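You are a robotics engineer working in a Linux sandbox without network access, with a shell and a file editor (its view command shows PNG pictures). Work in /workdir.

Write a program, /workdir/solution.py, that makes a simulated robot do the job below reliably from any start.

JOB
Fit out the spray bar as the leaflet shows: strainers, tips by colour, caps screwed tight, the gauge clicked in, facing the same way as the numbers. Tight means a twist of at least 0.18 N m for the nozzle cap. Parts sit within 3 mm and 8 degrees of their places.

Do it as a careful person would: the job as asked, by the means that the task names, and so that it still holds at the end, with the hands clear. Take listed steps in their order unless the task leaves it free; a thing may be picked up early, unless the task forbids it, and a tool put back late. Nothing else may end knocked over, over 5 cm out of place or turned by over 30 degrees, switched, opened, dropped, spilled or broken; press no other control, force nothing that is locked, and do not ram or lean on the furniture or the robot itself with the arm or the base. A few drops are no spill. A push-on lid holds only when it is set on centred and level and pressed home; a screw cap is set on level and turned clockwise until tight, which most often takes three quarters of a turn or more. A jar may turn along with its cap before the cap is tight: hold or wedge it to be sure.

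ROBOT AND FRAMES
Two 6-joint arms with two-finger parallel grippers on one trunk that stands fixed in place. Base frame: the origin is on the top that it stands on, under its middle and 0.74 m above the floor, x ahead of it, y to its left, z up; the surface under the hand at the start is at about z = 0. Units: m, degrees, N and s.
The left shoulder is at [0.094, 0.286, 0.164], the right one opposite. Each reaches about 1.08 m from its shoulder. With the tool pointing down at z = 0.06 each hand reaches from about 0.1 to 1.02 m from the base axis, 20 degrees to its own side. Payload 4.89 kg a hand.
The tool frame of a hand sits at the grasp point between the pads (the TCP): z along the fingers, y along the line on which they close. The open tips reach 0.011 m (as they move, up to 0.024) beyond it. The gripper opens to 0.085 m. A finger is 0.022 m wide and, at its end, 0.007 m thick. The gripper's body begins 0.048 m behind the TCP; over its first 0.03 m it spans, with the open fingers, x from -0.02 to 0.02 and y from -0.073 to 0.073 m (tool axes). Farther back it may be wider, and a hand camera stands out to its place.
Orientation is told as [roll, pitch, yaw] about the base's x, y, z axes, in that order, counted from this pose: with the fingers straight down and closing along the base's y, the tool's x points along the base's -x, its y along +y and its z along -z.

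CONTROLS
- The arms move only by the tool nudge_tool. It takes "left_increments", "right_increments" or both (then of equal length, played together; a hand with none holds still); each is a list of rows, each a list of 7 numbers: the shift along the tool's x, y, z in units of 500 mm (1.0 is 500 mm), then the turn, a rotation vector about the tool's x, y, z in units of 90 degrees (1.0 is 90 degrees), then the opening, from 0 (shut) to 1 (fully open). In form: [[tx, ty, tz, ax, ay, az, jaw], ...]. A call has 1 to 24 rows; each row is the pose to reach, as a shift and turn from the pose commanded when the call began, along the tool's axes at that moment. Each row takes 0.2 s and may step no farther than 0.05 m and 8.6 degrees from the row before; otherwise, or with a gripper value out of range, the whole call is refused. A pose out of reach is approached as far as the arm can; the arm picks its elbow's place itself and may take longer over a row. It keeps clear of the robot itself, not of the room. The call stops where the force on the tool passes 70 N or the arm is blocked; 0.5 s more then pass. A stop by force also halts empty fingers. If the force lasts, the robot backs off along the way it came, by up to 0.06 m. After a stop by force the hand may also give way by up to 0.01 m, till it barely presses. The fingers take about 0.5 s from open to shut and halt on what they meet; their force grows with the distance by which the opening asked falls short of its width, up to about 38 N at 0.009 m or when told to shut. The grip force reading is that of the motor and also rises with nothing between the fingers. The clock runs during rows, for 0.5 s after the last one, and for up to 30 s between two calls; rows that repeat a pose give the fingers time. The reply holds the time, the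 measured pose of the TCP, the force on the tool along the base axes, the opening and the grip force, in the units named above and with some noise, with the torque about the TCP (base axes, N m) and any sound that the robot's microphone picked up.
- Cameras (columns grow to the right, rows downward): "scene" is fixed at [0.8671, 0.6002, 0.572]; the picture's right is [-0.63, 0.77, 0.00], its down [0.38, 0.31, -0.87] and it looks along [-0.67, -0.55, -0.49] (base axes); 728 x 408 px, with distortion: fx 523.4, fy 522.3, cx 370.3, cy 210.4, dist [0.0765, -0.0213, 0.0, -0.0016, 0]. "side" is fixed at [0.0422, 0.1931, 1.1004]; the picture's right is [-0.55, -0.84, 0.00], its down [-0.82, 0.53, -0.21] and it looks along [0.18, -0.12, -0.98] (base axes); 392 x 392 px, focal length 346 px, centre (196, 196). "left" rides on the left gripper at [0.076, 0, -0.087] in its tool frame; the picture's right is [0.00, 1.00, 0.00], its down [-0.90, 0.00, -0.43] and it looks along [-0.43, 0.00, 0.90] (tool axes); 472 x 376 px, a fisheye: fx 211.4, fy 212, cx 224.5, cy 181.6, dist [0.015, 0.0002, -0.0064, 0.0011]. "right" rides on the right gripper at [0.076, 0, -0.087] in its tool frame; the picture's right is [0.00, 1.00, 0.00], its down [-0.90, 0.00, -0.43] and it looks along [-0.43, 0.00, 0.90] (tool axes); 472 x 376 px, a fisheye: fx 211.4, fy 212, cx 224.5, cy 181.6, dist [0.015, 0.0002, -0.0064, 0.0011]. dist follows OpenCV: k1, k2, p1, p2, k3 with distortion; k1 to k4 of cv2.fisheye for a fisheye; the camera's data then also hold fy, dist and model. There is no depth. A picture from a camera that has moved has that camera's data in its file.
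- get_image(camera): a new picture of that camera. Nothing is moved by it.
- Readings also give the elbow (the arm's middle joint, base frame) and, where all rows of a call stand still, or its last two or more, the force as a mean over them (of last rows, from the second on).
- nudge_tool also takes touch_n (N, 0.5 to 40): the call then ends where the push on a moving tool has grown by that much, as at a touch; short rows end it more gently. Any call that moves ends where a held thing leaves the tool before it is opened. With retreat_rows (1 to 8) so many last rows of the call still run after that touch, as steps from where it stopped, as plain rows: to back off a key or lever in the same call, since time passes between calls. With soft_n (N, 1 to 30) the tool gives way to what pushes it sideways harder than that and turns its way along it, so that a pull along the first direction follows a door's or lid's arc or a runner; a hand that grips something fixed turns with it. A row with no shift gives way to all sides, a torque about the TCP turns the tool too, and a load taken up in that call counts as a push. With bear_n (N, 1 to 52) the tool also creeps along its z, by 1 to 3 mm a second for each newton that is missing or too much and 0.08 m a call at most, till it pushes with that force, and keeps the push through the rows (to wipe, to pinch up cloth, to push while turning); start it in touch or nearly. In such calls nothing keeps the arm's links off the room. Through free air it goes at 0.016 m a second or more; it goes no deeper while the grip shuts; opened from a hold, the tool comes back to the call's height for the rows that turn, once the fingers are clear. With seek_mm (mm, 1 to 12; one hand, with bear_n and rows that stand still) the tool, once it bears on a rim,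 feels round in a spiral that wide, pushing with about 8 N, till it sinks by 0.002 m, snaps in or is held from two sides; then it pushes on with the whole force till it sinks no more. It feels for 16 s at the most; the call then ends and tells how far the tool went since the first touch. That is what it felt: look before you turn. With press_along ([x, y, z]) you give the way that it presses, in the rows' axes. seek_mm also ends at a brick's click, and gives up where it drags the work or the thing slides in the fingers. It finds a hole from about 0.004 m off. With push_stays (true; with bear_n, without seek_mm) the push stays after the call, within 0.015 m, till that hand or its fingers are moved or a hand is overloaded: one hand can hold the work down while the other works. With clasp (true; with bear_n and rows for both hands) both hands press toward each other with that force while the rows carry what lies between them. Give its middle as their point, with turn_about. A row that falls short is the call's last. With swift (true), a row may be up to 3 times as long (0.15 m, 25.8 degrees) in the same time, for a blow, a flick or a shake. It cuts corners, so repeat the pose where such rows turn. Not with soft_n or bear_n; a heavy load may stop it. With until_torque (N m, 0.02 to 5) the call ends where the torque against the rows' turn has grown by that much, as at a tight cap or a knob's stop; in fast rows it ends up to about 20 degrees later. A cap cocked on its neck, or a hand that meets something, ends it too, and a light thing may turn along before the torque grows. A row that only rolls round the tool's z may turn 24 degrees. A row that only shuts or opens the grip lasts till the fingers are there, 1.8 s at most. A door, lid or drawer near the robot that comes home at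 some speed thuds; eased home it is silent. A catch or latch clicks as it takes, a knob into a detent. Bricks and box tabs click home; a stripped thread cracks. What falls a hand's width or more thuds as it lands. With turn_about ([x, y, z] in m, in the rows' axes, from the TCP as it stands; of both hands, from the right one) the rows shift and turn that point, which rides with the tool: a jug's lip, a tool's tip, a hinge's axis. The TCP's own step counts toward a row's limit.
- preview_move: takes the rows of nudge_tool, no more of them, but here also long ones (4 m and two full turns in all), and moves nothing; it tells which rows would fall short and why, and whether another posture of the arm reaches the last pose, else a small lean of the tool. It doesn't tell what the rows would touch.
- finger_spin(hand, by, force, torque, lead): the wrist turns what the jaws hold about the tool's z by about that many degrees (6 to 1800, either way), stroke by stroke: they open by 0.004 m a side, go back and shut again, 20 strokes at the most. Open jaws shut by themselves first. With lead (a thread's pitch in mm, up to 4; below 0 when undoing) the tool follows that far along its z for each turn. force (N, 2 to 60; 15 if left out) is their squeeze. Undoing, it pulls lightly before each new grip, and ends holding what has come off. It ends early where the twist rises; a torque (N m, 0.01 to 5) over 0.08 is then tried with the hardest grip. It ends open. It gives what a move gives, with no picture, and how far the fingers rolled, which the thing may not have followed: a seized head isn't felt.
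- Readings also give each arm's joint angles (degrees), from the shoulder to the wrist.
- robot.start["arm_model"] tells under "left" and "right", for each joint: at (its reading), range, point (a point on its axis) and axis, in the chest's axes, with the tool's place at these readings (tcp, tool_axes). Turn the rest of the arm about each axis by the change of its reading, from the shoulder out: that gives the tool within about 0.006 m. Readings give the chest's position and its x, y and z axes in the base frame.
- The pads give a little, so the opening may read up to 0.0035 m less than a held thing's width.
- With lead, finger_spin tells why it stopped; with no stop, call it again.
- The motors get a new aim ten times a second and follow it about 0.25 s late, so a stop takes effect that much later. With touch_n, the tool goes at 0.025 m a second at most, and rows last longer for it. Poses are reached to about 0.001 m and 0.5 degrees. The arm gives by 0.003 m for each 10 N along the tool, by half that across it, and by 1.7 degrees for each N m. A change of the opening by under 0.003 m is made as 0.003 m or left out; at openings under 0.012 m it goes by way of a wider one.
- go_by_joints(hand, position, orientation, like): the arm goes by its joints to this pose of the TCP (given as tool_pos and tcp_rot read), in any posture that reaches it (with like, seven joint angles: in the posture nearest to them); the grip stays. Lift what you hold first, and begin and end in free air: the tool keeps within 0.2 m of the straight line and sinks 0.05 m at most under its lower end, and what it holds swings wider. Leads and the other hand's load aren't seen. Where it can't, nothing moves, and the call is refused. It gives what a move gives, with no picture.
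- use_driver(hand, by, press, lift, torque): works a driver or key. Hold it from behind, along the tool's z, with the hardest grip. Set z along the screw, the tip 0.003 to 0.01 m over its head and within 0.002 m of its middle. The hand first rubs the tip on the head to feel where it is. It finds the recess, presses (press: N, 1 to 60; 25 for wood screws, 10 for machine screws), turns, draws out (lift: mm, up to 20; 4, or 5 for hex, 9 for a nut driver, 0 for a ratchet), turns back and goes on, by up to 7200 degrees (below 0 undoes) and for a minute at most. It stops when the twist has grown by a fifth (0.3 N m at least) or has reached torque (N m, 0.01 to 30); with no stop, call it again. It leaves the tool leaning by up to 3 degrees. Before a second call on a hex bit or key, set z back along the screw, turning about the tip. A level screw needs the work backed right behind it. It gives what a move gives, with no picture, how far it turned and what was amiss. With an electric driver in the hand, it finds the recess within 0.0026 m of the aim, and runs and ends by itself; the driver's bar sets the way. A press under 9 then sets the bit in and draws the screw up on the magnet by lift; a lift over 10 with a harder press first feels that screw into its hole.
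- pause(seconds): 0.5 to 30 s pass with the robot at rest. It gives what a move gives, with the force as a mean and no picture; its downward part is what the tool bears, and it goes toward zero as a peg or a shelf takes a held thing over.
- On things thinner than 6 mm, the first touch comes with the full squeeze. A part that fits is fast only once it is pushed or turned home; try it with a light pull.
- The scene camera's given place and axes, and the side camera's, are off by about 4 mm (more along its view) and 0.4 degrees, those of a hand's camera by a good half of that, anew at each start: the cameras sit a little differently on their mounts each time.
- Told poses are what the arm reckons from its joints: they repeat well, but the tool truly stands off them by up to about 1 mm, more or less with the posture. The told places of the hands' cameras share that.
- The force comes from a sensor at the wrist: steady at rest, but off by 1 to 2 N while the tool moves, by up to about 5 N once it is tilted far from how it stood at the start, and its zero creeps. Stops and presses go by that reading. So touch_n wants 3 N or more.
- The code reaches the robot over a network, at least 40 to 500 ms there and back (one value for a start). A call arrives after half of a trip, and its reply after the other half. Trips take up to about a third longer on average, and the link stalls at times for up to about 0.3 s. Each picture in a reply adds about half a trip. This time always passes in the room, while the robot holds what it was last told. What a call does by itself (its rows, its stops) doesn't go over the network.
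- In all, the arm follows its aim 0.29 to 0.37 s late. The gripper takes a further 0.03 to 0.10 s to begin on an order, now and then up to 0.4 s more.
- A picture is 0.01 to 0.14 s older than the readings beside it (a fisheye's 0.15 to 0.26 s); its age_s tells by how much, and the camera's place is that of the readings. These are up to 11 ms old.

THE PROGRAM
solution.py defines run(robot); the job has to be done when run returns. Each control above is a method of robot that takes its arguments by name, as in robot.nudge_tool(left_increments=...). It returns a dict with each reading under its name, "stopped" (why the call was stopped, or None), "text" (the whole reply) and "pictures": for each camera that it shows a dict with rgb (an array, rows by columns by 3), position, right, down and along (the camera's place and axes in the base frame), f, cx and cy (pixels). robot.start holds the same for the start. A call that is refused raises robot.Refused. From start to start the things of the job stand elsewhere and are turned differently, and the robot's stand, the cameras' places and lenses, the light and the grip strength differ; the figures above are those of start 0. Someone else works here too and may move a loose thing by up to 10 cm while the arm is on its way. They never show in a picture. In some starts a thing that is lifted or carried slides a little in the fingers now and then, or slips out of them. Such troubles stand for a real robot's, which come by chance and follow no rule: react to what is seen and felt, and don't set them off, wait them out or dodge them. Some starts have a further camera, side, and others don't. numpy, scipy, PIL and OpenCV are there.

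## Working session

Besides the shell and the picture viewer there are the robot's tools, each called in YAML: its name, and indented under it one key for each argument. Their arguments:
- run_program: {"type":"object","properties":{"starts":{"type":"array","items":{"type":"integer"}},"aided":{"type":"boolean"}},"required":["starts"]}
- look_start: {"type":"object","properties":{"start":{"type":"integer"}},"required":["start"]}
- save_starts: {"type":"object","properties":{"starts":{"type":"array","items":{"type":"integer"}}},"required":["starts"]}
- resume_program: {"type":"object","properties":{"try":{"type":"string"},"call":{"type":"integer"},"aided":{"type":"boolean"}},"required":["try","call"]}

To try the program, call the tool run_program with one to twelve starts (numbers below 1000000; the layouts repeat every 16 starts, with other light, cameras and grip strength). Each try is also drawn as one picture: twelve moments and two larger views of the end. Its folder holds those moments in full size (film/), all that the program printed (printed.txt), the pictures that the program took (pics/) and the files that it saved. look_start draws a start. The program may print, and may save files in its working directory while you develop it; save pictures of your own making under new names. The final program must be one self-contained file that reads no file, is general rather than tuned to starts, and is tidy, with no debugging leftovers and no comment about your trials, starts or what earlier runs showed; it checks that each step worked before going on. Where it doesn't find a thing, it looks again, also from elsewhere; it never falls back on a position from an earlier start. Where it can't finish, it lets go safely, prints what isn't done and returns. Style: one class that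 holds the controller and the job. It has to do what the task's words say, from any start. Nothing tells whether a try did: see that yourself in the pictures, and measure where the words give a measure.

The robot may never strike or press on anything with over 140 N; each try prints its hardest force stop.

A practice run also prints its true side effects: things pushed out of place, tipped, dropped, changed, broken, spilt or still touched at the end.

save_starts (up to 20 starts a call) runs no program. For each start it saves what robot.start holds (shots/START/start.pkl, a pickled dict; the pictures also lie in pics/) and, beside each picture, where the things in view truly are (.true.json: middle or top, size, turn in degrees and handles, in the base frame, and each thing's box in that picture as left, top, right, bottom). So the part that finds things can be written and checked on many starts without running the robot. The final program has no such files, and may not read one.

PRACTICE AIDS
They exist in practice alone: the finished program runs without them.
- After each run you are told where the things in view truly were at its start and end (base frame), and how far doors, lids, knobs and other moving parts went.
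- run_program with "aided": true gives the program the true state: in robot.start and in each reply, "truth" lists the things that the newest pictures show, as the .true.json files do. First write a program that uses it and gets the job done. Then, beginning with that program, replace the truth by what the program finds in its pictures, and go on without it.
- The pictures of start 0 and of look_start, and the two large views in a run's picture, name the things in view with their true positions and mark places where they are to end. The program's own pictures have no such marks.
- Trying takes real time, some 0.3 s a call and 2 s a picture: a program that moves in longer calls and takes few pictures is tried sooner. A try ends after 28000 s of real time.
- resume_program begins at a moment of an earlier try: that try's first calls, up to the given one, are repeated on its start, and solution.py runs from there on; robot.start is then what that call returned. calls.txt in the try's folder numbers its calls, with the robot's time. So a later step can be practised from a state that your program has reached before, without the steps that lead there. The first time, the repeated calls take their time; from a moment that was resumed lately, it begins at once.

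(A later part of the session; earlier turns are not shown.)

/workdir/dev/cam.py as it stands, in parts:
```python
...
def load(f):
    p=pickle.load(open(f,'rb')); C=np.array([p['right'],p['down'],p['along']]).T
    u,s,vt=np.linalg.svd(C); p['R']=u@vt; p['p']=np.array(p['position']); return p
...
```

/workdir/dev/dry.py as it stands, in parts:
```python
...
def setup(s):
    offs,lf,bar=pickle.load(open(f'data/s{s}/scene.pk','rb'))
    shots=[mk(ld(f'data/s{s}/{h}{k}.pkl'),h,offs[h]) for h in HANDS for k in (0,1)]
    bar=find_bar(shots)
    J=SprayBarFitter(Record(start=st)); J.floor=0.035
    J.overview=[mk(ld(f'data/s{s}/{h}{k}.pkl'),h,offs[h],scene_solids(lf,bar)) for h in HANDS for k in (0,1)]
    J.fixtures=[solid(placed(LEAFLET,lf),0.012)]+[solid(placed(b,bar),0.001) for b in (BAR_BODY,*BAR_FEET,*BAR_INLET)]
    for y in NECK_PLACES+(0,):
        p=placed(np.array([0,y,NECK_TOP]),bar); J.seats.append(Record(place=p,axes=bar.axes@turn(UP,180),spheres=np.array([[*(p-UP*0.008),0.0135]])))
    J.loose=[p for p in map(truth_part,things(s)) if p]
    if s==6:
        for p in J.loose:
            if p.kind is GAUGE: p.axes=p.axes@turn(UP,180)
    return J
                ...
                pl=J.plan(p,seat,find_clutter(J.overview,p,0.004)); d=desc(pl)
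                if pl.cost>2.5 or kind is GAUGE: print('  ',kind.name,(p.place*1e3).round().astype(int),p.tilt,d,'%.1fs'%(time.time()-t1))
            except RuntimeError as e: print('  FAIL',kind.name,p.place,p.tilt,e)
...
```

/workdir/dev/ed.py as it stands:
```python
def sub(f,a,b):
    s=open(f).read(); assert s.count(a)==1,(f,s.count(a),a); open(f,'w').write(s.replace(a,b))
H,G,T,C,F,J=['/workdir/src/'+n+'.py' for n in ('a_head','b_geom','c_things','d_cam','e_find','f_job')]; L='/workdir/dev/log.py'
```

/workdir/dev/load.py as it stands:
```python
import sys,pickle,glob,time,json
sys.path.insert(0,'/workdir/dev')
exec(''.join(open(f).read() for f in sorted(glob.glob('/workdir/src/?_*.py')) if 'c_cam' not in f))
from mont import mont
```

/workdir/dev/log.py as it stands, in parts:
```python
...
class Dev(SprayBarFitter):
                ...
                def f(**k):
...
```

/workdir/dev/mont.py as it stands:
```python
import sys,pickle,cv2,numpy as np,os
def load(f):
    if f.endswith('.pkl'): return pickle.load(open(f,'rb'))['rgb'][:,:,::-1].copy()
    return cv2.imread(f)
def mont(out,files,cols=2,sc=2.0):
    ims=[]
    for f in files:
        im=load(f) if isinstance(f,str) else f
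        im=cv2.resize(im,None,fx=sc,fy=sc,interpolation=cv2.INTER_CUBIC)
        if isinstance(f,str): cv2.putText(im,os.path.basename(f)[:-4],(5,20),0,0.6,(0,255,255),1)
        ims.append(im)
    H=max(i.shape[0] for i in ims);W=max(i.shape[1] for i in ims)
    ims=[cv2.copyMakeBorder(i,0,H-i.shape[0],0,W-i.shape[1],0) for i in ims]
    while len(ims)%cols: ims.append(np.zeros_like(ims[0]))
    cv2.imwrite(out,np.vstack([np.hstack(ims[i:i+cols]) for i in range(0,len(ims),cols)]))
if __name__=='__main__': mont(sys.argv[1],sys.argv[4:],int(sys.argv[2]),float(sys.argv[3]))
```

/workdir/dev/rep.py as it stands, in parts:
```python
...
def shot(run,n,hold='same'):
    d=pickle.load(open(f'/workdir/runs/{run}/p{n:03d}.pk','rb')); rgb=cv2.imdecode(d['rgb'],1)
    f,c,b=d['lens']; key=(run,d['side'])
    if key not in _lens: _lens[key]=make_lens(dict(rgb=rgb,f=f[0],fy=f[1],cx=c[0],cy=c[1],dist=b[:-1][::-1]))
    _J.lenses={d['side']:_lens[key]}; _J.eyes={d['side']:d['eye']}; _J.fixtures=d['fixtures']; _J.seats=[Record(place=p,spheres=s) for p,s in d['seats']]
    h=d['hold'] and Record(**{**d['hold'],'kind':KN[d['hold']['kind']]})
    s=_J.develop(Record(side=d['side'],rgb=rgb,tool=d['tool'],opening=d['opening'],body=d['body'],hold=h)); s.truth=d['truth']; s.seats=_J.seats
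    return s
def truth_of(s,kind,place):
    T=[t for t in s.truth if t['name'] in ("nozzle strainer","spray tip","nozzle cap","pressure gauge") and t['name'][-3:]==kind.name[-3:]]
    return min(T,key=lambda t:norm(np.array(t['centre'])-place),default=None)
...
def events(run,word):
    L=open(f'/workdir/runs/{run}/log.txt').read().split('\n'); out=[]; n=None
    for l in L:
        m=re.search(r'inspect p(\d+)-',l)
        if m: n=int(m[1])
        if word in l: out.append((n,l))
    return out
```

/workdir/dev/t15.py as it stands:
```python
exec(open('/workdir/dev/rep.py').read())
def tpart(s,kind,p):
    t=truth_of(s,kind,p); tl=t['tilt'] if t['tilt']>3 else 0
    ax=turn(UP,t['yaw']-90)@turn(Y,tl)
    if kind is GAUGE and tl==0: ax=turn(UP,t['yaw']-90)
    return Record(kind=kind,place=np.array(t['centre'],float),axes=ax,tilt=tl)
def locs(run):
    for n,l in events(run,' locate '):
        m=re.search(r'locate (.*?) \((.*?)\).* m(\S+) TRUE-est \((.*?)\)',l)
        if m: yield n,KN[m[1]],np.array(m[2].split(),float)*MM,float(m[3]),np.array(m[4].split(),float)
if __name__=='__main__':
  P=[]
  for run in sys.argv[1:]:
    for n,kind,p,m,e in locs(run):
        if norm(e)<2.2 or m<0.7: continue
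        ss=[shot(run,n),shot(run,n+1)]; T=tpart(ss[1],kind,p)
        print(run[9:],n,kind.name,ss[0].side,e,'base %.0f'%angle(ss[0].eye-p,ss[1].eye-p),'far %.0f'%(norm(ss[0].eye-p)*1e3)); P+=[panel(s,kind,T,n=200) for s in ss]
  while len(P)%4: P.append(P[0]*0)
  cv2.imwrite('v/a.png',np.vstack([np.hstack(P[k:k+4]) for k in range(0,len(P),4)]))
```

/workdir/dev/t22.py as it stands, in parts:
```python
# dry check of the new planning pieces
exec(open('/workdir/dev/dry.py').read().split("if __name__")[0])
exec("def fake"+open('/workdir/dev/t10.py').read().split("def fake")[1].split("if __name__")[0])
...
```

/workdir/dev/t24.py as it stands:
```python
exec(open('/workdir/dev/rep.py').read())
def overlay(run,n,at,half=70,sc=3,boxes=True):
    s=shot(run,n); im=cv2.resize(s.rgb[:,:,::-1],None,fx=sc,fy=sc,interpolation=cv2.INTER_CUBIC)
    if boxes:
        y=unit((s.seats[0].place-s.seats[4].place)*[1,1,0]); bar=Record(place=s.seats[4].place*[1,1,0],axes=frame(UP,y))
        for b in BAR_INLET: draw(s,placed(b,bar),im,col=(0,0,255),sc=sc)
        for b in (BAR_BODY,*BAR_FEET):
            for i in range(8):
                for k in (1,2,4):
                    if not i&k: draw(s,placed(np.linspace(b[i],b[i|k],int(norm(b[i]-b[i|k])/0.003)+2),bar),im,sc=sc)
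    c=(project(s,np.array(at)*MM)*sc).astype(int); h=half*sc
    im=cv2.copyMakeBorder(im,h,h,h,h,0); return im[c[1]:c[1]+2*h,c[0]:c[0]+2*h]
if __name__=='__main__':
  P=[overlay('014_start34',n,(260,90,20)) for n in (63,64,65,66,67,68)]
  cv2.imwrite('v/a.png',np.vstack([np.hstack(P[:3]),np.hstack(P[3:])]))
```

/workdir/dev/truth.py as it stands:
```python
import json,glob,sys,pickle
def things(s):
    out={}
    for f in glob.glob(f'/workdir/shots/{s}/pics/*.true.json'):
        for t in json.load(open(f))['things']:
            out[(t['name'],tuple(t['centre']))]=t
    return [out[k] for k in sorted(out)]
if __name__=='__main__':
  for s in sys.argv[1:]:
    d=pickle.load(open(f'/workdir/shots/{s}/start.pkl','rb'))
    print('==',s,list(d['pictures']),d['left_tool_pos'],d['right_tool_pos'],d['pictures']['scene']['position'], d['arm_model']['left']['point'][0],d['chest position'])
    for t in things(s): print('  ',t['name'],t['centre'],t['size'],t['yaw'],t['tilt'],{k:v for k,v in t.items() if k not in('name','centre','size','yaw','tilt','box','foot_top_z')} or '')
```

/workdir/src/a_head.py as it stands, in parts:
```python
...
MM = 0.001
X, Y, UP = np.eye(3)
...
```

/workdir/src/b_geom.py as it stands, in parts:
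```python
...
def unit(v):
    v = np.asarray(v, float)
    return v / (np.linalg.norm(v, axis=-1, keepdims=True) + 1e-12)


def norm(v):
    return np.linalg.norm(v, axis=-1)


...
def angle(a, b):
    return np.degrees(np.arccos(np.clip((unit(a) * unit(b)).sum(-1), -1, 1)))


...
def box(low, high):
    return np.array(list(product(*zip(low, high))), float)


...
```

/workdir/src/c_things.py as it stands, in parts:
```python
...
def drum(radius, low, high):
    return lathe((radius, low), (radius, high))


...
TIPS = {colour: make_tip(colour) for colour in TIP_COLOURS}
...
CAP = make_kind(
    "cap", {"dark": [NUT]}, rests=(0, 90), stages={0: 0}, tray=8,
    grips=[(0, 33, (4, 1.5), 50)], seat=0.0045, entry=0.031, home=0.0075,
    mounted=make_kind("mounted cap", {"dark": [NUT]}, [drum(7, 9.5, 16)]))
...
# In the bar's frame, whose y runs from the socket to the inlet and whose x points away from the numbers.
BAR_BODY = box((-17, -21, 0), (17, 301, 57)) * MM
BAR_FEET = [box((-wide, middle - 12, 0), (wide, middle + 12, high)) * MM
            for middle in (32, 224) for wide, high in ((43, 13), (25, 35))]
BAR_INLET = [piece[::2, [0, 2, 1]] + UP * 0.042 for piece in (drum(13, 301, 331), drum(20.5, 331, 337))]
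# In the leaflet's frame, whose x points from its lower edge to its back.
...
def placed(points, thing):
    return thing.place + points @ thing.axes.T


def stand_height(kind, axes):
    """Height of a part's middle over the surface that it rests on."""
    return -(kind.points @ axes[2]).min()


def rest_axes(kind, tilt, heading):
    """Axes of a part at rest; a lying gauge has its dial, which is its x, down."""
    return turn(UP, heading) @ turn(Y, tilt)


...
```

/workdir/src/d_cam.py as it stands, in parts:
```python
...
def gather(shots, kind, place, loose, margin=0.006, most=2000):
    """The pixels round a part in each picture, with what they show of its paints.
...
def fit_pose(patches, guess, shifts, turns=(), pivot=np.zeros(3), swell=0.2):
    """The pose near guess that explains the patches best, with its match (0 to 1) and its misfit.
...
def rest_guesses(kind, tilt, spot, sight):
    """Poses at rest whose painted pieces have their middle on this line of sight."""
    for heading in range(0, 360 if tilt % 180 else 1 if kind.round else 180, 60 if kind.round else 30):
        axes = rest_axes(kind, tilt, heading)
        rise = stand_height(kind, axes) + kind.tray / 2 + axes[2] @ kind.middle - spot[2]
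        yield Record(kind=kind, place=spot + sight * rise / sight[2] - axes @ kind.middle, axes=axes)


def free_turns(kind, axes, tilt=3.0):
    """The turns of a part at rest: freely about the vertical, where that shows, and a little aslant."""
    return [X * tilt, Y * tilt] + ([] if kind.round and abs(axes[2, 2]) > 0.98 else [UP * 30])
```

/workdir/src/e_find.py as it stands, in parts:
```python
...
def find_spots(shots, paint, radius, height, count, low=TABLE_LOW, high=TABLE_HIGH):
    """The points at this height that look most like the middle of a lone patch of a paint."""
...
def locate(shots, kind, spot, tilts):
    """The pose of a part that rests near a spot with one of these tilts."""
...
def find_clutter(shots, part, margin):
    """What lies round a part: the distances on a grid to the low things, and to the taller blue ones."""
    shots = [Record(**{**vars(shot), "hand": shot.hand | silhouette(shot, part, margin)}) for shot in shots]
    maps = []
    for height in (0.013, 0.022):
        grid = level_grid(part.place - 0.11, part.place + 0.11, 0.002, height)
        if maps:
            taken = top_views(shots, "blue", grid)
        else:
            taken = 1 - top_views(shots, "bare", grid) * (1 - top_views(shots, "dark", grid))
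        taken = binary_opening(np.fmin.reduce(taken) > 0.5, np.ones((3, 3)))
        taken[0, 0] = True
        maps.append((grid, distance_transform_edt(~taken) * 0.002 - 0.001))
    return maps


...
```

```bash
cd /workdir && grep -c "slipped" runs/01[234]_*/log.txt | grep -v ":0"; cat > /tmp/e2.py <<'E'
exec(open('dev/ed.py').read())
sub(F,'''    for height in (0.013, 0.022):''','''    on_cap_tray = part.kind is CAP and part.place[2] > 0.014
    for height in (0.009 if on_cap_tray else 0.013, 0.022):''')
s=open('dev/dry.py').read()
s=s.replace('''    if s==6:''','''    for i,p in enumerate(J.loose):
        if p.kind.round and p.tilt:
            q=max((locate(J.overview,k,placed(k.middle,p),[min(k.rests,key=lambda t:abs(t-p.tilt))]) for k in (TIPS.values() if 'tip' in p.kind.name else [p.kind])),key=lambda f:f.match)
            h=np.degrees(np.arctan2(q.axes[1,2],q.axes[0,2])); p.axes=rest_axes(p.kind,p.tilt,h)
    if s==6:''').replace("pl.cost>2.5 or","pl.cost>4.5 or")
open('dev/dry.py','w').write(s)
E
python3 /tmp/e2.py; export OMP_NUM_THREADS=1 && (python3 dev/dry.py 0 2 3 4 > /tmp/d1 2>&1 & python3 dev/dry.py 7 11 14 5 > /tmp/d2 2>&1; wait; cat /tmp/d1 /tmp/d2 | cut -c1-150)
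cat > dev/t30.py <<'E'
exec(open('/workdir/dev/t24.py').read().split("if __name__")[0])
P=[overlay('014_start34',n,(250,90,40),half=80,sc=3) for n in (63,64,66)]+[overlay('014_start39',59,(300,60,40),half=80,sc=3)]+[overlay('014_start38',n,(300,150,40),half=80,sc=3) for n in (85,86)]
cv2.imwrite('v/a.png',np.vstack([np.hstack(P[k:k+3]) for k in range(0,6,3)]))
E
python3 dev/t30.py
```

```text
runs/013_start23/log.txt:1
runs/013_start28/log.txt:2
runs/014_start36/log.txt:1
== 0 setup 7.8 [ 0.3   -0.173  0.074] [[0.41, 0.13], [0.19, -0.05], [0.42, -0.19], [0.42, 0.03]]
   red tip [321 422   9] 108 l c9.8(3.9,0.6,0.3) lean-50 w21 tilt58>9 STAGE [0.41 0.13 0.01] t41 0.3s
   cap [ 199 -384   17] 0 r c5.0(3.0,1.0,1.0) lean40 w33 tilt40>40 0.9s
   gauge [449 -82  11] 90 l c3.9(1.9,1.8,0.3) lean-50 w40 tilt40>50 0.2s
   t 9.4
== 2 setup 7.1 [ 0.247 -0.222  0.074] [[0.38, -0.11], [0.39, 0.05], [0.42, 0.34], [0.43, 0.22]]
   strainer [200  66   9] 80 l c10.2(1.9,0.1,1.8) lean90 w21 tilt18>10 STAGE [ 0.38 -0.11  0.01] t80 0.5s
   red tip [275  95  12] 0 l c5.0(3.9,0.1,1.0) lean-10 w13 tilt10>10 0.2s
   cap [ 171 -370   17] 0 r c5.7(3.7,1.0,1.0) lean40 w33 tilt40>40 0.9s
   gauge [ 434 -273   11] 90 r c4.8(1.1,1.6,2.1) lean-50 w40 tilt40>50 0.2s
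   t 8.0
== 3 setup 7.8 [ 0.299 -0.174  0.074] [[0.19, -0.01], [0.18, -0.15], [0.4, -0.07], [0.19, 0.1]]
   cap [ 189 -461   10] 0 r c4.8(3.4,1.0,0.3) lean40 w33 tilt40>40 0.5s
   gauge [ 433 -374   35] 0 r c0.9(0.6,0.3,0.1) lean0 w40 tilt15>15 0.5s
   t 8.6
== 4 setup 7.1 [ 0.299 -0.172  0.074] [[0.18, -0.0], [0.18, 0.1], [0.4, -0.2], [0.4, -0.04]]
   strainer [175 293   9] 80 l c13.1(5.2,0.2,1.1) lean-90 w21 tilt18>10 STAGE [ 0.18 -0.    0.01] t80 0.3s
   gauge [ 474 -406   11] 90 r c6.9(1.8,3.5,1.6) lean-40 w40 tilt50>57 0.1s
   t 8.0
== 7 setup 10.2 [ 0.299 -0.271  0.074] [[0.19, -0.13], [0.4, -0.17], [0.42, -0.27], [0.43, 0.35]]
   red tip [320 106   9] 108 r c12.6(1.5,1.1,0.0) lean-100 w21 tilt17>8 STAGE [ 0.19 -0.13  0.01] t108 0.3s
   red tip [417 207   9] 108 r c8.4(0.6,2.5,0.3) lean90 w21 tilt18>49 STAGE [ 0.19 -0.13  0.01] t41 0.3s
   gauge [ 539 -324   11] 90 r c10.3(2.3,0.7,2.3) lean-80 w40 tilt10>10 STAGE [ 0.19 -0.13  0.01] t90 0.2s
   t 9.2
== 11 setup 8.9 [ 0.3   -0.223  0.074] [[0.19, -0.09], [0.27, 0.26], [0.2, -0.19], [0.37, -0.13]]
   strainer [215 111   9] 80 r c5.1(1.6,3.1,0.3) lean-50 w21 tilt30>50 0.2s
   red tip [410 232   9] 108 l c12.2(0.7,1.2,0.3) lean-100 w21 tilt8>17 STAGE [ 0.19 -0.09  0.01] t108 0.3s
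   gauge [ 548 -310   11] 90 r c5.3(2.1,1.8,1.4) lean-50 w40 tilt40>52 0.2s
   t 9.0
== 14 setup 7.9 [ 0.298 -0.172  0.074] [[0.18, -0.09], [0.4, -0.2], [0.17, 0.14], [0.32, -0.35]]
   gauge [ 526 -264   11] 90 l c5.1(2.3,1.7,1.1) lean-40 w40 tilt50>42 0.2s
   t 10.1
== 5 setup 5.7 [ 0.299 -0.173  0.074] [[0.19, -0.06], [0.18, 0.09], [0.41, -0.2], [0.18, -0.16]]
   cap [ 181 -364   17] 0 r c5.3(3.3,1.0,1.0) lean-40 w33 tilt40>40 1.0s
   gauge [ 557 -336   11] 90 r c4.8(1.6,2.0,1.2) lean-40 w40 tilt50>48 0.2s
   t 8.5
```

View /workdir/v/a.png

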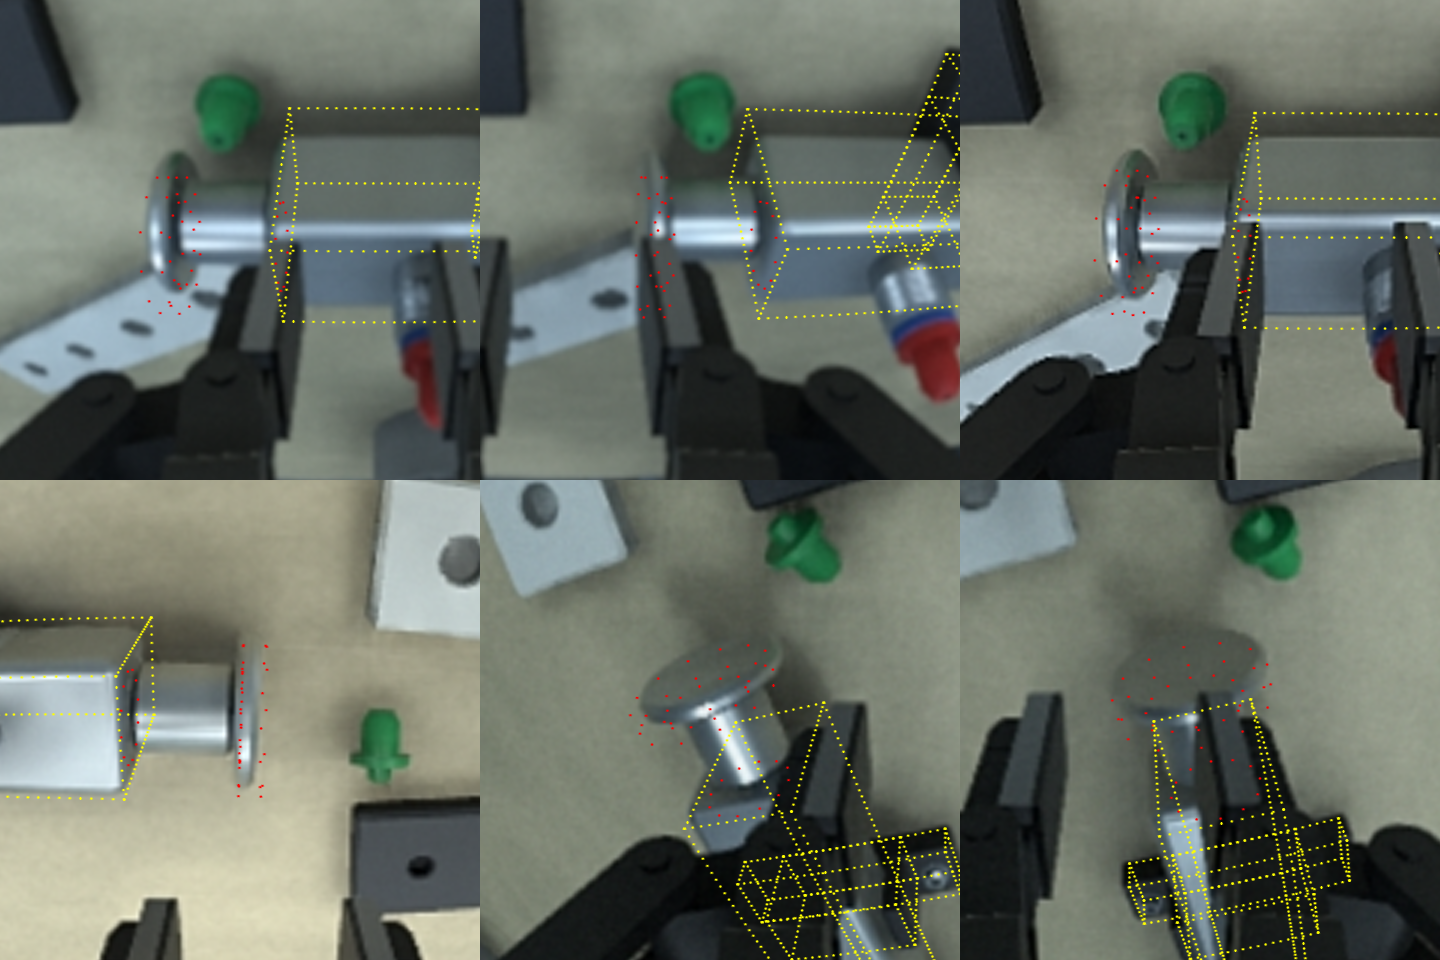

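```bash
cd /workdir && export OMP_NUM_THREADS=1 && cat > dev/t30.py <<'E'
exec(open('/workdir/dev/t24.py').read().split("if __name__")[0])
zc=float(sys.argv[1]); top=float(sys.argv[2])
BAR_INLET = [piece[:, [0, 2, 1]] + UP * zc*MM for piece in (drum(12, 301, 330), drum(20, 331, 336))]
BAR_BODY=box((-16, -21, 2*zc-top), (16, 299, top)) * MM; BAR_FEET=[]
P=[overlay('014_start34',n,(250,90,40),half=60,sc=4) for n in (63,64,66)]+[overlay('014_start39',59,(300,60,40),half=60,sc=4)]+[overlay('014_start38',n,(300,150,40),half=60,sc=4) for n in (85,)]+[overlay('014_start47',events('014_start47','locate green')[0][0]+1,(300,130,40),half=60,sc=4)]
cv2.imwrite('v/a.png',np.vstack([np.hstack(P[k:k+3]) for k in range(0,6,3)]))
E
python3 dev/t30.py 36 52
```

```text
(no output)
```

View /workdir/v/a.png

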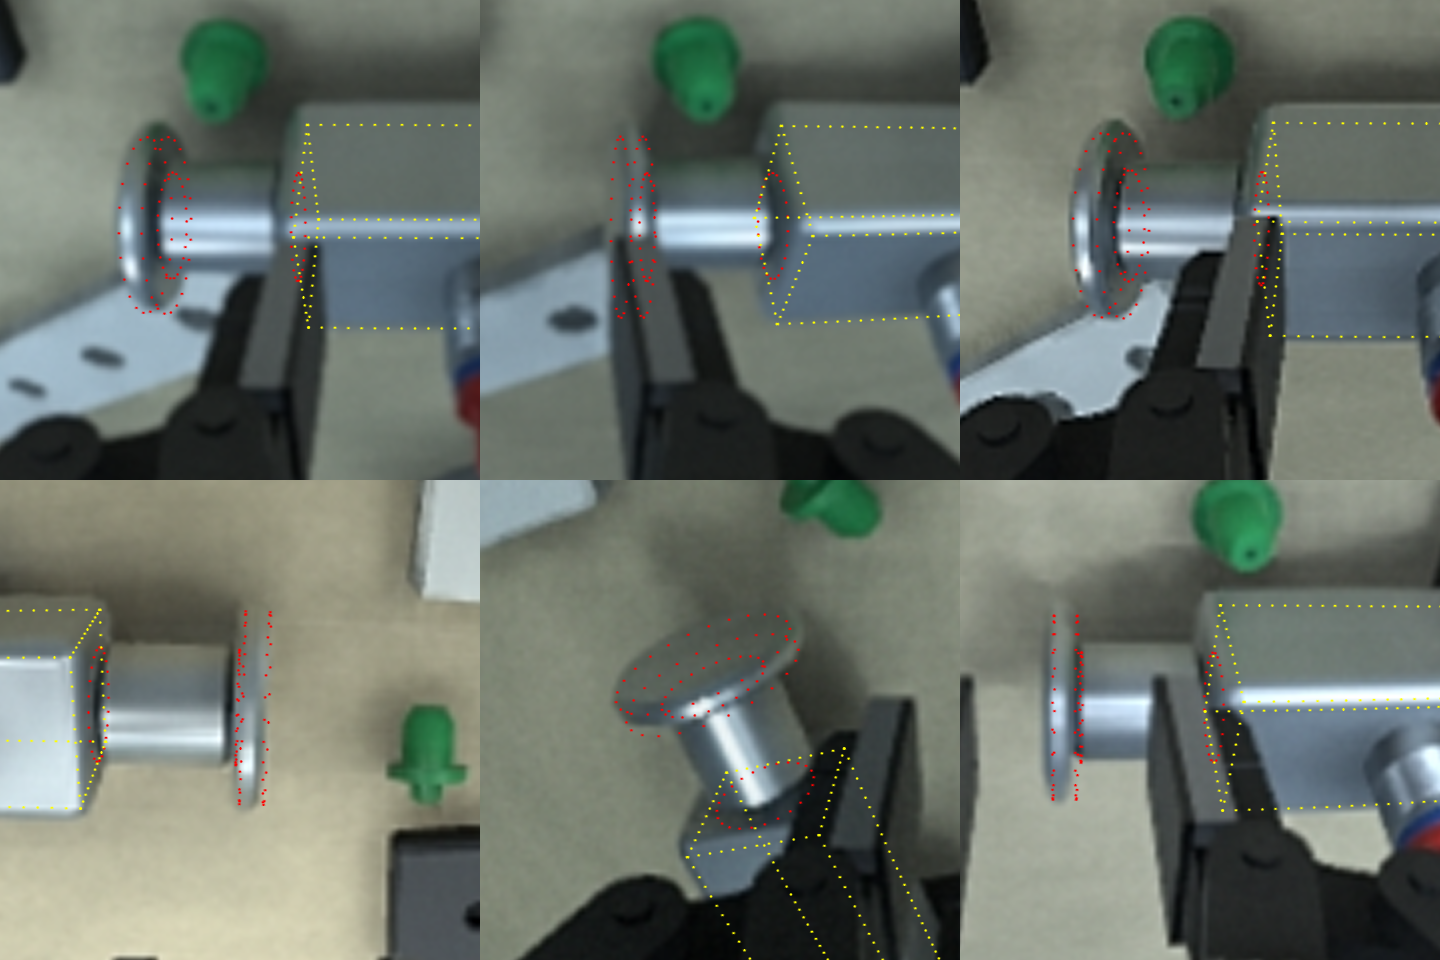

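```bash
cd /workdir && export OMP_NUM_THREADS=1 && cat > /tmp/e3.py <<'E'
exec(open('dev/ed.py').read())
sub(T,"BAR_BODY = box((-17, -21, 0), (17, 301, 57)) * MM","BAR_BODY = box((-17.5, -21, 0), (17.5, 302, 55)) * MM")
sub(T,"UP * 0.042 for piece in (drum(13, 301, 331), drum(20.5, 331, 337))]","UP * 0.0345 for piece in (drum(13, 302, 331), drum(21.5, 331, 337))]")
E
python3 /tmp/e3.py; cat > dev/t31.py <<'E'
# per-tilt misfits of all close looks at round parts
exec(open('/workdir/dev/t15.py').read().split("if __name__")[0])
out=[]
for run in sys.argv[2:]:
    seen=set()
    for n,kind,p,m,e in locs(run):
        if n in seen or m<0.7 or not kind.round or norm(e)>15: continue
        seen.add(n); ss=[shot(run,n),shot(run,n+1)]; a,b=[truth_of(s,kind,p) for s in ss]
        if a is None or b is None or norm(np.array(a['centre'])-b['centre'])>0.0015: continue
        if kind is CAP and b['tilt']<3 and n%3: continue
        sp=find_spots(ss,kind.paints[0],kind.radius,0.012,1,p-0.02,p+0.02); spot=sp[0] if len(sp) else p
        sight = np.mean([unit(s.eye - spot) / norm(s.eye - spot) ** 2 for s in ss], 0)
        patches = gather(ss, kind, spot, True, margin=0.008, most=900); R=[]
        for tilt in kind.rests:
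            for g in rest_guesses(kind,tilt,spot,sight):
                f=fit_pose(patches,g,np.eye(3)*0.01,free_turns(kind,g.axes,1.0)); foot=f.place[2]-stand_height(kind,f.axes)
                R.append((tilt,f.misfit,foot,f.match,f.place,f.axes))
        out.append(dict(run=run,n=n,kind=kind.name,true=b,fits=R,view=[angle(s.eye-p,UP) for s in ss],base=angle(ss[0].eye-p,ss[1].eye-p)))
pickle.dump(out,open(sys.argv[1],'wb'))
E
(python3 dev/t31.py /tmp/f1.pk $(ls runs | grep '^014' | head -6) & python3 dev/t31.py /tmp/f2.pk $(ls runs | grep '^014' | tail -6) ; wait); python3 dev/dry.py 2 15 | cut -c1-150
```

```text
== 2 setup 7.5 [ 0.247 -0.222  0.074] [[0.38, -0.11], [0.39, 0.05], [0.42, 0.34], [0.43, 0.22]]
   strainer [200  66   9] 80 l c9.7(5.1,2.8,1.8) lean-50 w21 tilt30>50 0.5s
   red tip [275  95  12] 0 r c5.9(3.9,0.3,1.8) lean-20 w13 tilt20>20 0.2s
   cap [ 171 -370   17] 0 r c5.7(3.7,1.0,1.0) lean40 w33 tilt40>40 1.0s
   gauge [ 434 -273   11] 90 r c4.8(1.1,1.6,2.1) lean-50 w40 tilt40>50 0.2s
   t 7.8
== 15 setup 5.6 [ 0.299 -0.173  0.074] [[0.19, -0.07], [0.17, 0.16], [0.41, 0.15], [0.39, -0.19]]
   gauge [ 438 -276   11] 90 r c4.5(1.8,1.7,1.1) lean-40 w40 tilt50>42 0.2s
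   t 8.7
```

```bash
cd /workdir && export OMP_NUM_THREADS=1 && cat > dev/t32.py <<'E'
exec(open('/workdir/dev/load.py').read())
D=pickle.load(open('/tmp/f1.pk','rb'))+pickle.load(open('/tmp/f2.pk','rb'))
print(len(D)); ratios={}
for d in D:
    F=[(mis+min(foot/0.0015,0)**2+np.clip(foot/0.004,0,3.5)**2,t,m,p,ax,mis,foot) for t,mis,foot,m,p,ax in d['fits']]; F.sort(key=lambda f:f[0]); b=F[0]
    riv=[f for f in F if angle(f[4][:,2],b[4][:,2])>25 and not (d['kind']=='cap' and angle(f[4][:,2],b[4][:,2])>155)]; r=riv[0]
    ok=abs(b[1]-d['true']['tilt'])<12; k=d['kind'][-3:]
    ratios.setdefault((k,b[1],ok),[]).append(round(r[0]/b[0],1))
    if not ok or r[0]/b[0]<1.5: print('OK ' if ok else 'BAD',d['run'][9:],d['n'],d['kind'],'true',d['true']['tilt'],'z',round(d['true']['centre'][2]*1e3),'best t%d %.1f(%.1f f%.1f) m%.2f'%(b[1],b[0],b[5],b[6]*1e3,b[2]),'rival t%d %.1f(%.1f f%.1f)'%(r[1],r[0],r[5],r[6]*1e3),'view',np.round(d['view']),'base %.0f'%d['base'])
for k in sorted(ratios): print(k,sorted(ratios[k]))
E
python3 dev/t32.py
```

```text
225
OK  32 43 yellow tip true 41 z 11 best t41 13.2(13.1 f-0.5) m0.96 rival t0 18.7(18.5 f1.8) view [11. 17.] base 24
OK  32 65 red tip true 0 z 12 best t0 8.7(8.7 f0.4) m0.97 rival t41 12.2(11.8 f-1.0) view [23. 22.] base 26
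OK  32 97 cap true 90 z 13 best t90 143.8(142.9 f-1.4) m0.87 rival t90 190.4(190.3 f0.9) view [25. 24.] base 28
BAD 32 99 cap true 90 z 13 best t0 108.5(107.5 f4.0) m0.91 rival t90 123.3(117.6 f-3.6) view [34. 43.] base 26
BAD 32 101 cap true 90 z 13 best t0 178.4(178.0 f2.6) m0.85 rival t90 198.3(197.5 f-1.3) view [17. 15.] base 25
OK  32 103 cap true 97 z 14 best t90 140.7(139.9 f-1.3) m0.88 rival t0 204.1(203.8 f2.2) view [24. 23.] base 27
OK  32 105 cap true 97 z 14 best t90 56.1(52.0 f-3.0) m0.95 rival t0 59.4(57.9 f4.9) view [47. 53.] base 24
OK  32 149 cap true 90 z 17 best t90 181.5(175.7 f9.6) m0.85 rival t0 211.2(199.0 f14.2) view [30. 22.] base 25
OK  34 5 strainer true 0 z 17 best t0 34.3(32.7 f5.1) m0.92 rival t180 47.3(35.1 f23.4) view [12. 12.] base 24
BAD 34 67 green tip true 0 z 12 best t41 34.0(33.9 f1.3) m0.90 rival t0 35.6(35.2 f2.5) view [ 9. 25.] base 29
OK  34 81 green tip true 0 z 12 best t0 38.7(38.6 f-0.6) m0.92 rival t41 39.8(38.9 f-1.4) view [12. 13.] base 25
BAD 34 85 green tip true 0 z 12 best t41 32.6(32.5 f0.9) m0.90 rival t0 33.8(33.6 f1.9) view [ 9. 25.] base 29
OK  35 29 red tip true 0 z 18 best t0 18.5(14.7 f7.8) m0.97 rival t41 20.6(17.7 f6.8) view [23. 23.] base 25
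OK  35 43 yellow tip true 41 z 11 best t41 21.7(21.3 f-1.0) m0.93 rival t108 25.2(21.6 f-2.9) view [41. 42.] base 25
OK  35 49 green tip true 0 z 12 best t0 22.7(22.7 f-0.2) m0.95 rival t41 33.8(30.9 f-2.6) view [16. 16.] base 25
OK  36 33 strainer true 79 z 9 best t80 17.6(17.5 f0.8) m0.94 rival t80 20.0(20.0 f0.6) view [52. 46.] base 24
OK  36 67 red tip true 41 z 11 best t41 10.0(9.9 f1.2) m0.96 rival t0 13.0(12.3 f3.2) view [20. 20.] base 26
OK  36 73 red tip true 0 z 12 best t0 6.0(5.9 f1.1) m0.97 rival t41 8.2(8.2 f0.0) view [23. 23.] base 25
OK  36 85 green tip true 0 z 12 best t0 25.5(25.3 f1.9) m0.93 rival t41 27.1(27.1 f0.4) view [23. 22.] base 25
OK  36 99 green tip true 41 z 11 best t41 13.3(13.3 f0.0) m0.96 rival t41 18.9(18.9 f0.0) view [40. 22.] base 25
OK  36 121 red tip true 41 z 11 best t41 9.0(8.7 f-0.9) m0.96 rival t108 13.3(9.6 f-2.9) view [45. 51.] base 25
OK  37 37 red tip true 0 z 12 best t0 6.5(6.5 f-0.2) m0.97 rival t41 8.8(8.4 f-1.0) view [23. 23.] base 25
OK  37 43 yellow tip true 0 z 12 best t0 19.5(19.5 f0.0) m0.94 rival t41 21.6(21.4 f-0.7) view [23. 23.] base 25
BAD 38 23 strainer true 38 z 13 best t0 6.2(4.6 f-1.9) m0.98 rival t180 29.1(18.2 f13.2) view [16. 16.] base 24
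OK  38 35 red tip true 0 z 18 best t0 12.5(10.0 f6.3) m0.98 rival t41 18.4(17.5 f3.8) view [16. 16.] base 25
OK  38 41 yellow tip true 0 z 12 best t0 36.0(35.9 f0.4) m0.92 rival t41 37.1(36.8 f-0.9) view [23. 22.] base 24
OK  38 51 yellow tip true 41 z 11 best t41 14.9(14.7 f-0.7) m0.96 rival t0 19.6(19.6 f1.0) view [17. 16.] base 25
OK  38 79 green tip true 0 z 18 best t0 50.8(49.1 f5.2) m0.89 rival t41 57.3(56.3 f-1.5) view [16. 16.] base 25
OK  38 111 green tip true 109 z 9 best t108 29.0(29.0 f-0.2) m0.93 rival t41 39.0(38.9 f1.1) view [40. 45.] base 24
OK  38 115 green tip true 109 z 9 best t108 31.2(31.1 f-0.2) m0.92 rival t41 40.2(40.1 f1.4) view [41. 47.] base 24
OK  38 131 green tip true 109 z 9 best t108 47.2(47.0 f-0.6) m0.89 rival t41 51.9(51.8 f1.1) view [49. 53.] base 25
OK  38 135 green tip true 109 z 9 best t108 29.7(29.7 f0.2) m0.92 rival t41 36.2(36.0 f1.4) view [41. 47.] base 25
OK  38 139 green tip true 109 z 9 best t108 31.0(31.0 f-0.2) m0.92 rival t41 38.5(38.4 f1.0) view [41. 47.] base 25
OK  38 141 green tip true 109 z 9 best t108 55.2(55.2 f0.2) m0.85 rival t108 58.1(57.2 f-1.4) view [40. 60.] base 25
OK  40 35 yellow tip true 0 z 12 best t0 23.0(23.0 f0.1) m0.94 rival t41 25.6(25.4 f-0.8) view [20. 26.] base 25
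OK  40 41 green tip true 0 z 12 best t0 49.9(49.8 f-0.4) m0.89 rival t41 52.3(50.5 f-2.0) view [23. 23.] base 25
OK  42 5 strainer true 0 z 12 best t0 30.5(30.2 f-0.9) m0.93 rival t180 43.6(31.4 f18.2) view [13. 12.] base 25
OK  42 41 green tip true 0 z 12 best t0 13.3(13.3 f-0.2) m0.95 rival t41 16.8(16.3 f-1.1) view [24. 24.] base 26
OK  42 47 red tip true 0 z 12 best t0 6.5(6.4 f-0.3) m0.97 rival t41 9.0(8.5 f-1.0) view [23. 23.] base 26
OK  43 47 green tip true 0 z 12 best t0 26.3(26.0 f-0.8) m0.94 rival t41 29.4(28.4 f-1.5) view [24. 24.] base 24
OK  43 57 red tip true 41 z 11 best t41 11.3(10.6 f-1.3) m0.96 rival t0 14.0(13.7 f-0.9) view [28. 18.] base 24
OK  44 23 strainer true 0 z 12 best t0 29.4(29.2 f-0.6) m0.93 rival t180 43.8(31.5 f17.6) view [13. 12.] base 24
OK  44 43 red tip true 0 z 18 best t0 21.6(18.6 f7.0) m0.97 rival t41 24.1(21.8 f6.1) view [23. 24.] base 25
OK  44 61 yellow tip true 41 z 11 best t41 13.0(12.7 f-0.7) m0.97 rival t0 16.8(16.2 f-1.2) view [22. 30.] base 24
OK  47 59 yellow tip true 41 z 11 best t41 15.6(15.5 f-0.6) m0.96 rival t0 19.5(18.8 f-1.3) view [18. 31.] base 23
OK  47 79 red tip true 41 z 11 best t41 11.9(11.9 f-0.2) m0.96 rival t0 16.9(16.6 f-0.9) view [18. 31.] base 24
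('cap', 0, False) [np.float64(1.1), np.float64(1.1)]
('cap', 0, True) [np.float64(1.8), np.float64(2.5), np.float64(3.5), np.float64(3.5), np.float64(3.6), np.float64(3.7), np.float64(3.8), np.float64(4.5), np.float64(5.1), np.float64(5.3), np.float64(5.4), np.float64(5.4), np.float64(5.4), np.float64(5.7), np.float64(6.2), np.float64(6.4)]
('cap', 90, True) [np.float64(1.1), np.float64(1.2), np.float64(1.3), np.float64(1.5), np.float64(1.5)]
('ner', 0, False) [np.float64(4.7)]
('ner', 0, True) [np.float64(1.4), np.float64(1.4), np.float64(1.5), np.float64(1.5), np.float64(1.6), np.float64(1.6), np.float64(1.7), np.float64(1.7), np.float64(1.7), np.float64(1.8), np.float64(1.8), np.float64(1.8), np.float64(1.9), np.float64(1.9), np.float64(1.9), np.float64(2.0), np.float64(2.0), np.float64(2.0), np.float64(2.1), np.float64(2.1), np.float64(2.1), np.float64(2.1), np.float64(2.1), np.float64(2.1), np.float64(2.2), np.float64(2.2), np.float64(2.2), np.float64(2.2), np.float64(2.2), np.float64(2.2), np.float64(2.3), np.float64(2.3), np.float64(2.3), np.float64(2.3), np.float64(2.4), np.float64(2.5), np.float64(2.5), np.float64(2.6), np.float64(2.6), np.float64(2.7), np.float64(2.7), np.float64(2.7), np.float64(2.9), np.float64(3.0), np.float64(3.1), np.float64(3.3), np.float64(3.3), np.float64(4.0), np.float64(4.0)]
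('ner', 80, True) [np.float64(1.1), np.float64(2.5), np.float64(3.1), np.float64(3.2), np.float64(3.4), np.float64(3.6), np.float64(4.1), np.float64(4.2), np.float64(4.4), np.float64(4.8), np.float64(4.9), np.float64(5.4), np.float64(5.8), np.float64(7.0), np.float64(7.2), np.float64(7.6), np.float64(7.6), np.float64(7.9), np.float64(8.0), np.float64(8.2), np.float64(8.2)]
('ner', 180, True) [np.float64(10.8)]
('tip', 0, True) [np.float64(1.0), np.float64(1.0), np.float64(1.0), np.float64(1.1), np.float64(1.1), np.float64(1.1), np.float64(1.1), np.float64(1.1), np.float64(1.1), np.float64(1.1), np.float64(1.3), np.float64(1.3), np.float64(1.4), np.float64(1.4), np.float64(1.4), np.float64(1.5), np.float64(1.5), np.float64(1.5), np.float64(1.7), np.float64(1.7), np.float64(1.7), np.float64(1.7), np.float64(1.7), np.float64(1.7), np.float64(1.8), np.float64(1.8), np.float64(1.8), np.float64(1.8), np.float64(1.9), np.float64(1.9), np.float64(2.0), np.float64(2.0), np.float64(2.0), np.float64(2.0), np.float64(2.1), np.float64(2.1), np.float64(2.3), np.float64(2.3), np.float64(2.3), np.float64(2.4), np.float64(2.6), np.float64(2.7), np.float64(2.8), np.float64(2.9)]
('tip', 41, False) [np.float64(1.0), np.float64(1.0)]
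('tip', 41, True) [np.float64(1.2), np.float64(1.2), np.float64(1.3), np.float64(1.3), np.float64(1.3), np.float64(1.3), np.float64(1.4), np.float64(1.4), np.float64(1.4), np.float64(1.5), np.float64(1.5), np.float64(1.5), np.float64(1.6), np.float64(1.6), np.float64(2.2), np.float64(2.4), np.float64(2.5), np.float64(2.7), np.float64(3.0), np.float64(3.9), np.float64(3.9), np.float64(4.5), np.float64(4.5), np.float64(6.2)]
('tip', 108, True) [np.float64(1.1), np.float64(1.1), np.float64(1.2), np.float64(1.2), np.float64(1.3), np.float64(1.3), np.float64(1.5), np.float64(1.5), np.float64(1.6), np.float64(2.0), np.float64(2.7), np.float64(2.8), np.float64(3.0), np.float64(3.1), np.float64(3.2), np.float64(3.2), np.float64(3.2), np.float64(3.4), np.float64(3.5), np.float64(3.5), np.float64(3.5), np.float64(3.5), np.float64(3.6), np.float64(3.6), np.float64(3.7), np.float64(3.7), np.float64(3.7), np.float64(3.7), np.float64(3.8), np.float64(3.8), np.float64(4.0), np.float64(4.1), np.float64(4.3), np.float64(4.4), np.float64(4.4), np.float64(4.4), np.float64(4.5), np.float64(4.6), np.float64(4.7), np.float64(4.7), np.float64(5.0), np.float64(5.2), np.float64(5.2), np.float64(5.2), np.float64(5.2), np.float64(5.3), np.float64(5.3), np.float64(5.5), np.float64(5.7), np.float64(5.8), np.float64(6.1), np.float64(6.2), np.float64(6.2), np.float64(6.3), np.float64(6.4), np.float64(6.5), np.float64(7.2), np.float64(7.4), np.float64(7.4), np.float64(8.5)]
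```

```bash
cd /workdir && export OMP_NUM_THREADS=1 && cat dev/t9.py; for r in runs/013_* runs/014_*; do awk -v r=$r '/== /{k=$4" "$5} /plan/{p=$0} /inspect/{i=$4} /held d/{split($0,a,"turn"); if (a[2] !~ /^ \[ *-?0\. +-?[01]\.[0-9]* +-?0\. *\]/) print substr(r,6),k,i,substr(p,index(p,"lean"),12),substr($0,index($0,"held"))}' $r/log.txt; done | cut -c1-170
```

```text
exec(open('/workdir/dev/rep.py').read())
def view_of(shots,hold):
    shot = shots[0]
    layers = {paint: np.min([other.layers[paint] for other in shots], 0) for paint in hold.kind.paints}
    return Record(lens=shot.lens, eye=(shot.eye - shot.tool.place) @ shot.tool.axes, axes=CAMERA_AXES, sight=shot.sight @ shot.tool.axes, hand=shot.fingers, fingers=shot.fingers, layers=layers, rgb=shot.rgb, depth=np.full(shot.depth.shape,np.inf))
if __name__=='__main__':
  P=[]
  for run in sys.argv[2:]:
    for n,l in events(run,'held d'):
        ss=[shot(run,n),shot(run,n+1)]; h=ss[0].hold
        if h.kind.name[-3:] not in sys.argv[1]: continue
        t=truth_of(ss[1],h.kind,inhand(ss[1]).place); tool=ss[1].tool; T=(np.array(t['centre'])-tool.place)@tool.axes-h.place
        v=view_of(ss,h); patches=gather([v],h.kind,h.place,False,margin=0.008)
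        firm,slid=[fit_pose(patches,h,np.diag([sh,0.0003,sh]),[Y*le],UP*h.height,swell=1.0) for sh,le in ((0.0003,1),(0.003,6))]
        print(run[9:],n,h.kind.name[-3:],h.lean,'firm %.0f slid %.0f'%(firm.misfit,slid.misfit),((slid.place-h.place)*1e3).round(1),rotation_vector(slid.axes@h.axes.T)[1].round(),'T',(T*1e3).round(1),t['tilt'])
        P.append(panel(v,h.kind,h,n=150))
  while len(P)%5: P.append(P[0]*0)
  cv2.imwrite('v/a.png',np.vstack([np.hstack(P[k:k+5]) for k in range(0,len(P),5)]))
013_start17 red tip p39-40 lean-10 w13  held d (-0.8 -0.1 2.9) turn [  0.  -24.4   0. ] m0.93 tilt 24.5 TRUE-old(tool) (0.6 0.4 1.2) t0 y-65
013_start17 gauge 5 p87-88 lean-60 w40  held d (-0.1 -0.0 -0.1) turn [ 0.1 -0.3  0.1] m0.46 tilt 0.1 TRUE-old(tool) (-0.5 0.4 0.7) t0 y-90
013_start18 strainer 4 p27-28 lean-80 w13  held d (4.6 0.1 -6.8) turn [  0.  -19.6   0. ] m0.85 tilt 60.2 TRUE-old(tool) (0.6 0.4 0.7) t80 y-33
013_start19 gauge 5 p79-80 lean0 w40 ti held d (-0.2 0.2 0.0) turn [-0.9 -0.5  0. ] m0.75 tilt 1.0 TRUE-old(tool) (-2.0 0.3 0.0) t2 y-84
013_start20 cap 2 p103-104 lean0 w33 ti held d (-0.8 0.0 -1.0) turn [0. 3. 0.] m0.97 tilt 3.3 TRUE-old(tool) (-0.2 -0.3 0.3) t1 y-16
013_start23 cap 1 p137-138 lean-10 w33  held d (-1.3 0.5 -0.4) turn [0.  2.2 0. ] m0.98 tilt 2.0 TRUE-old(tool) (-1.2 0.4 1.0) t0 y15
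013_start23 cap 1 p149-150 lean-40 w33  held d (1.3 0.1 1.7) turn [0.  4.3 0. ] m0.97 tilt 4.1 TRUE-old(tool) (-3.2 -0.2 7.2) t1 y-166
013_start31 yellow tip p41-42 lean10 w13 t held d (0.2 0.2 5.7) turn [ 0.  -4.3  0. ] m0.78 tilt 4.0 TRUE-old(tool) (-1.3 0.0 2.5) t0 y153
014_start32 yellow tip p45-46 lean-10 w13  held d (0.3 -0.0 3.0) turn [  0. -24.   0.] m0.94 tilt 24.2 TRUE-old(tool) (1.7 0.7 0.8) t0 y-34
014_start32 green tip p61-62 lean-10 w13  held d (-1.0 -0.0 2.8) turn [  0.  -25.3   0. ] m0.92 tilt 25.4 TRUE-old(tool) (0.5 0.4 0.9) t2 y-20
014_start32 red tip p67-68 lean0 w13 ti held d (-0.7 -0.0 4.0) turn [  0.  -13.2   0. ] m0.83 tilt 13.1 TRUE-old(tool) (0.0 -0.5 0.5) t0 y-169
014_start32 cap 1 p79-80 lean-40 w33  held d (-0.8 0.1 -6.5) turn [ 0.  -7.1  0. ] m0.92 tilt 6.9 TRUE-old(tool) (-0.6 0.8 0.7) t0 y-126
014_start32 cap 2 p87-88 lean-30 w33  held d (-0.8 0.0 -0.9) turn [ 0.  -2.4  0. ] m0.91 tilt 2.2 TRUE-old(tool) (0.3 1.1 -0.5) t1 y-175
014_start35 yellow tip p37-38 lean20 w13 t held d (-2.0 0.0 -1.7) turn [ 0.  -2.4  0. ] m0.90 tilt 2.7 TRUE-old(tool) (-3.5 0.5 1.6) t70 y-93
014_start35 yellow tip p45-46 lean10 w13 t held d (-1.1 -0.3 4.3) turn [ 0.  -6.3  0. ] m0.79 tilt 6.4 TRUE-old(tool) (-0.3 -0.4 0.1) t1 y-42
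014_start35 cap 3 p99-100 lean-20 w33  held d (-0.8 -0.0 -0.7) turn [0.  2.5 0. ] m0.97 tilt 2.6 TRUE-old(tool) (-0.3 0.3 -0.7) t0 y-7
014_start36 red tip p75-76 lean0 w13 ti held d (-1.4 -0.0 3.9) turn [  0.  -14.7   0. ] m0.81 tilt 14.8 TRUE-old(tool) (-0.6 0.3 -0.2) t0 y114
014_start37 yellow tip p45-46 lean0 w13 ti held d (-0.5 0.1 4.0) turn [  0.  -14.6   0. ] m0.86 tilt 14.6 TRUE-old(tool) (-0.4 0.6 0.4) t1 y-153
014_start37 cap 2 p69-70 lean-40 w33  held d (-0.6 0.2 -7.3) turn [  0.  -11.1   0. ] m0.91 tilt 11.0 TRUE-old(tool) (-0.0 -0.1 -0.4) t0 y24
014_start38 yellow tip p53-54 lean10 w13 t held d (-3.3 0.1 -2.2) turn [0.  5.4 0. ] m0.95 tilt 5.4 TRUE-old(tool) (-3.4 0.3 -0.4) t32 y169
014_start42 red tip p31-32 lean10 w13 t held d (-1.6 0.1 0.5) turn [ 0.  -2.9  0. ] m0.93 tilt 3.0 TRUE-old(tool) (-1.0 -0.9 0.8) t0 y-70
014_start42 cap 3 p79-80 lean20 w33 t held d (-1.1 -0.1 -1.9) turn [ 0. -2.  0.] m0.91 tilt 2.0 TRUE-old(tool) (-0.1 -0.6 -3.2) t5 y-136
014_start43 yellow tip p43-44 lean10 w13 t held d (-1.5 0.0 4.7) turn [ 0.  -5.6  0. ] m0.73 tilt 5.3 TRUE-old(tool) (-0.4 -0.3 -0.5) t0 y145
014_start43 green tip p49-50 lean0 w13 ti held d (-0.3 0.2 4.5) turn [  0. -15.   0.] m0.81 tilt 14.9 TRUE-old(tool) (1.1 -0.2 -0.2) t1 y-164
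```

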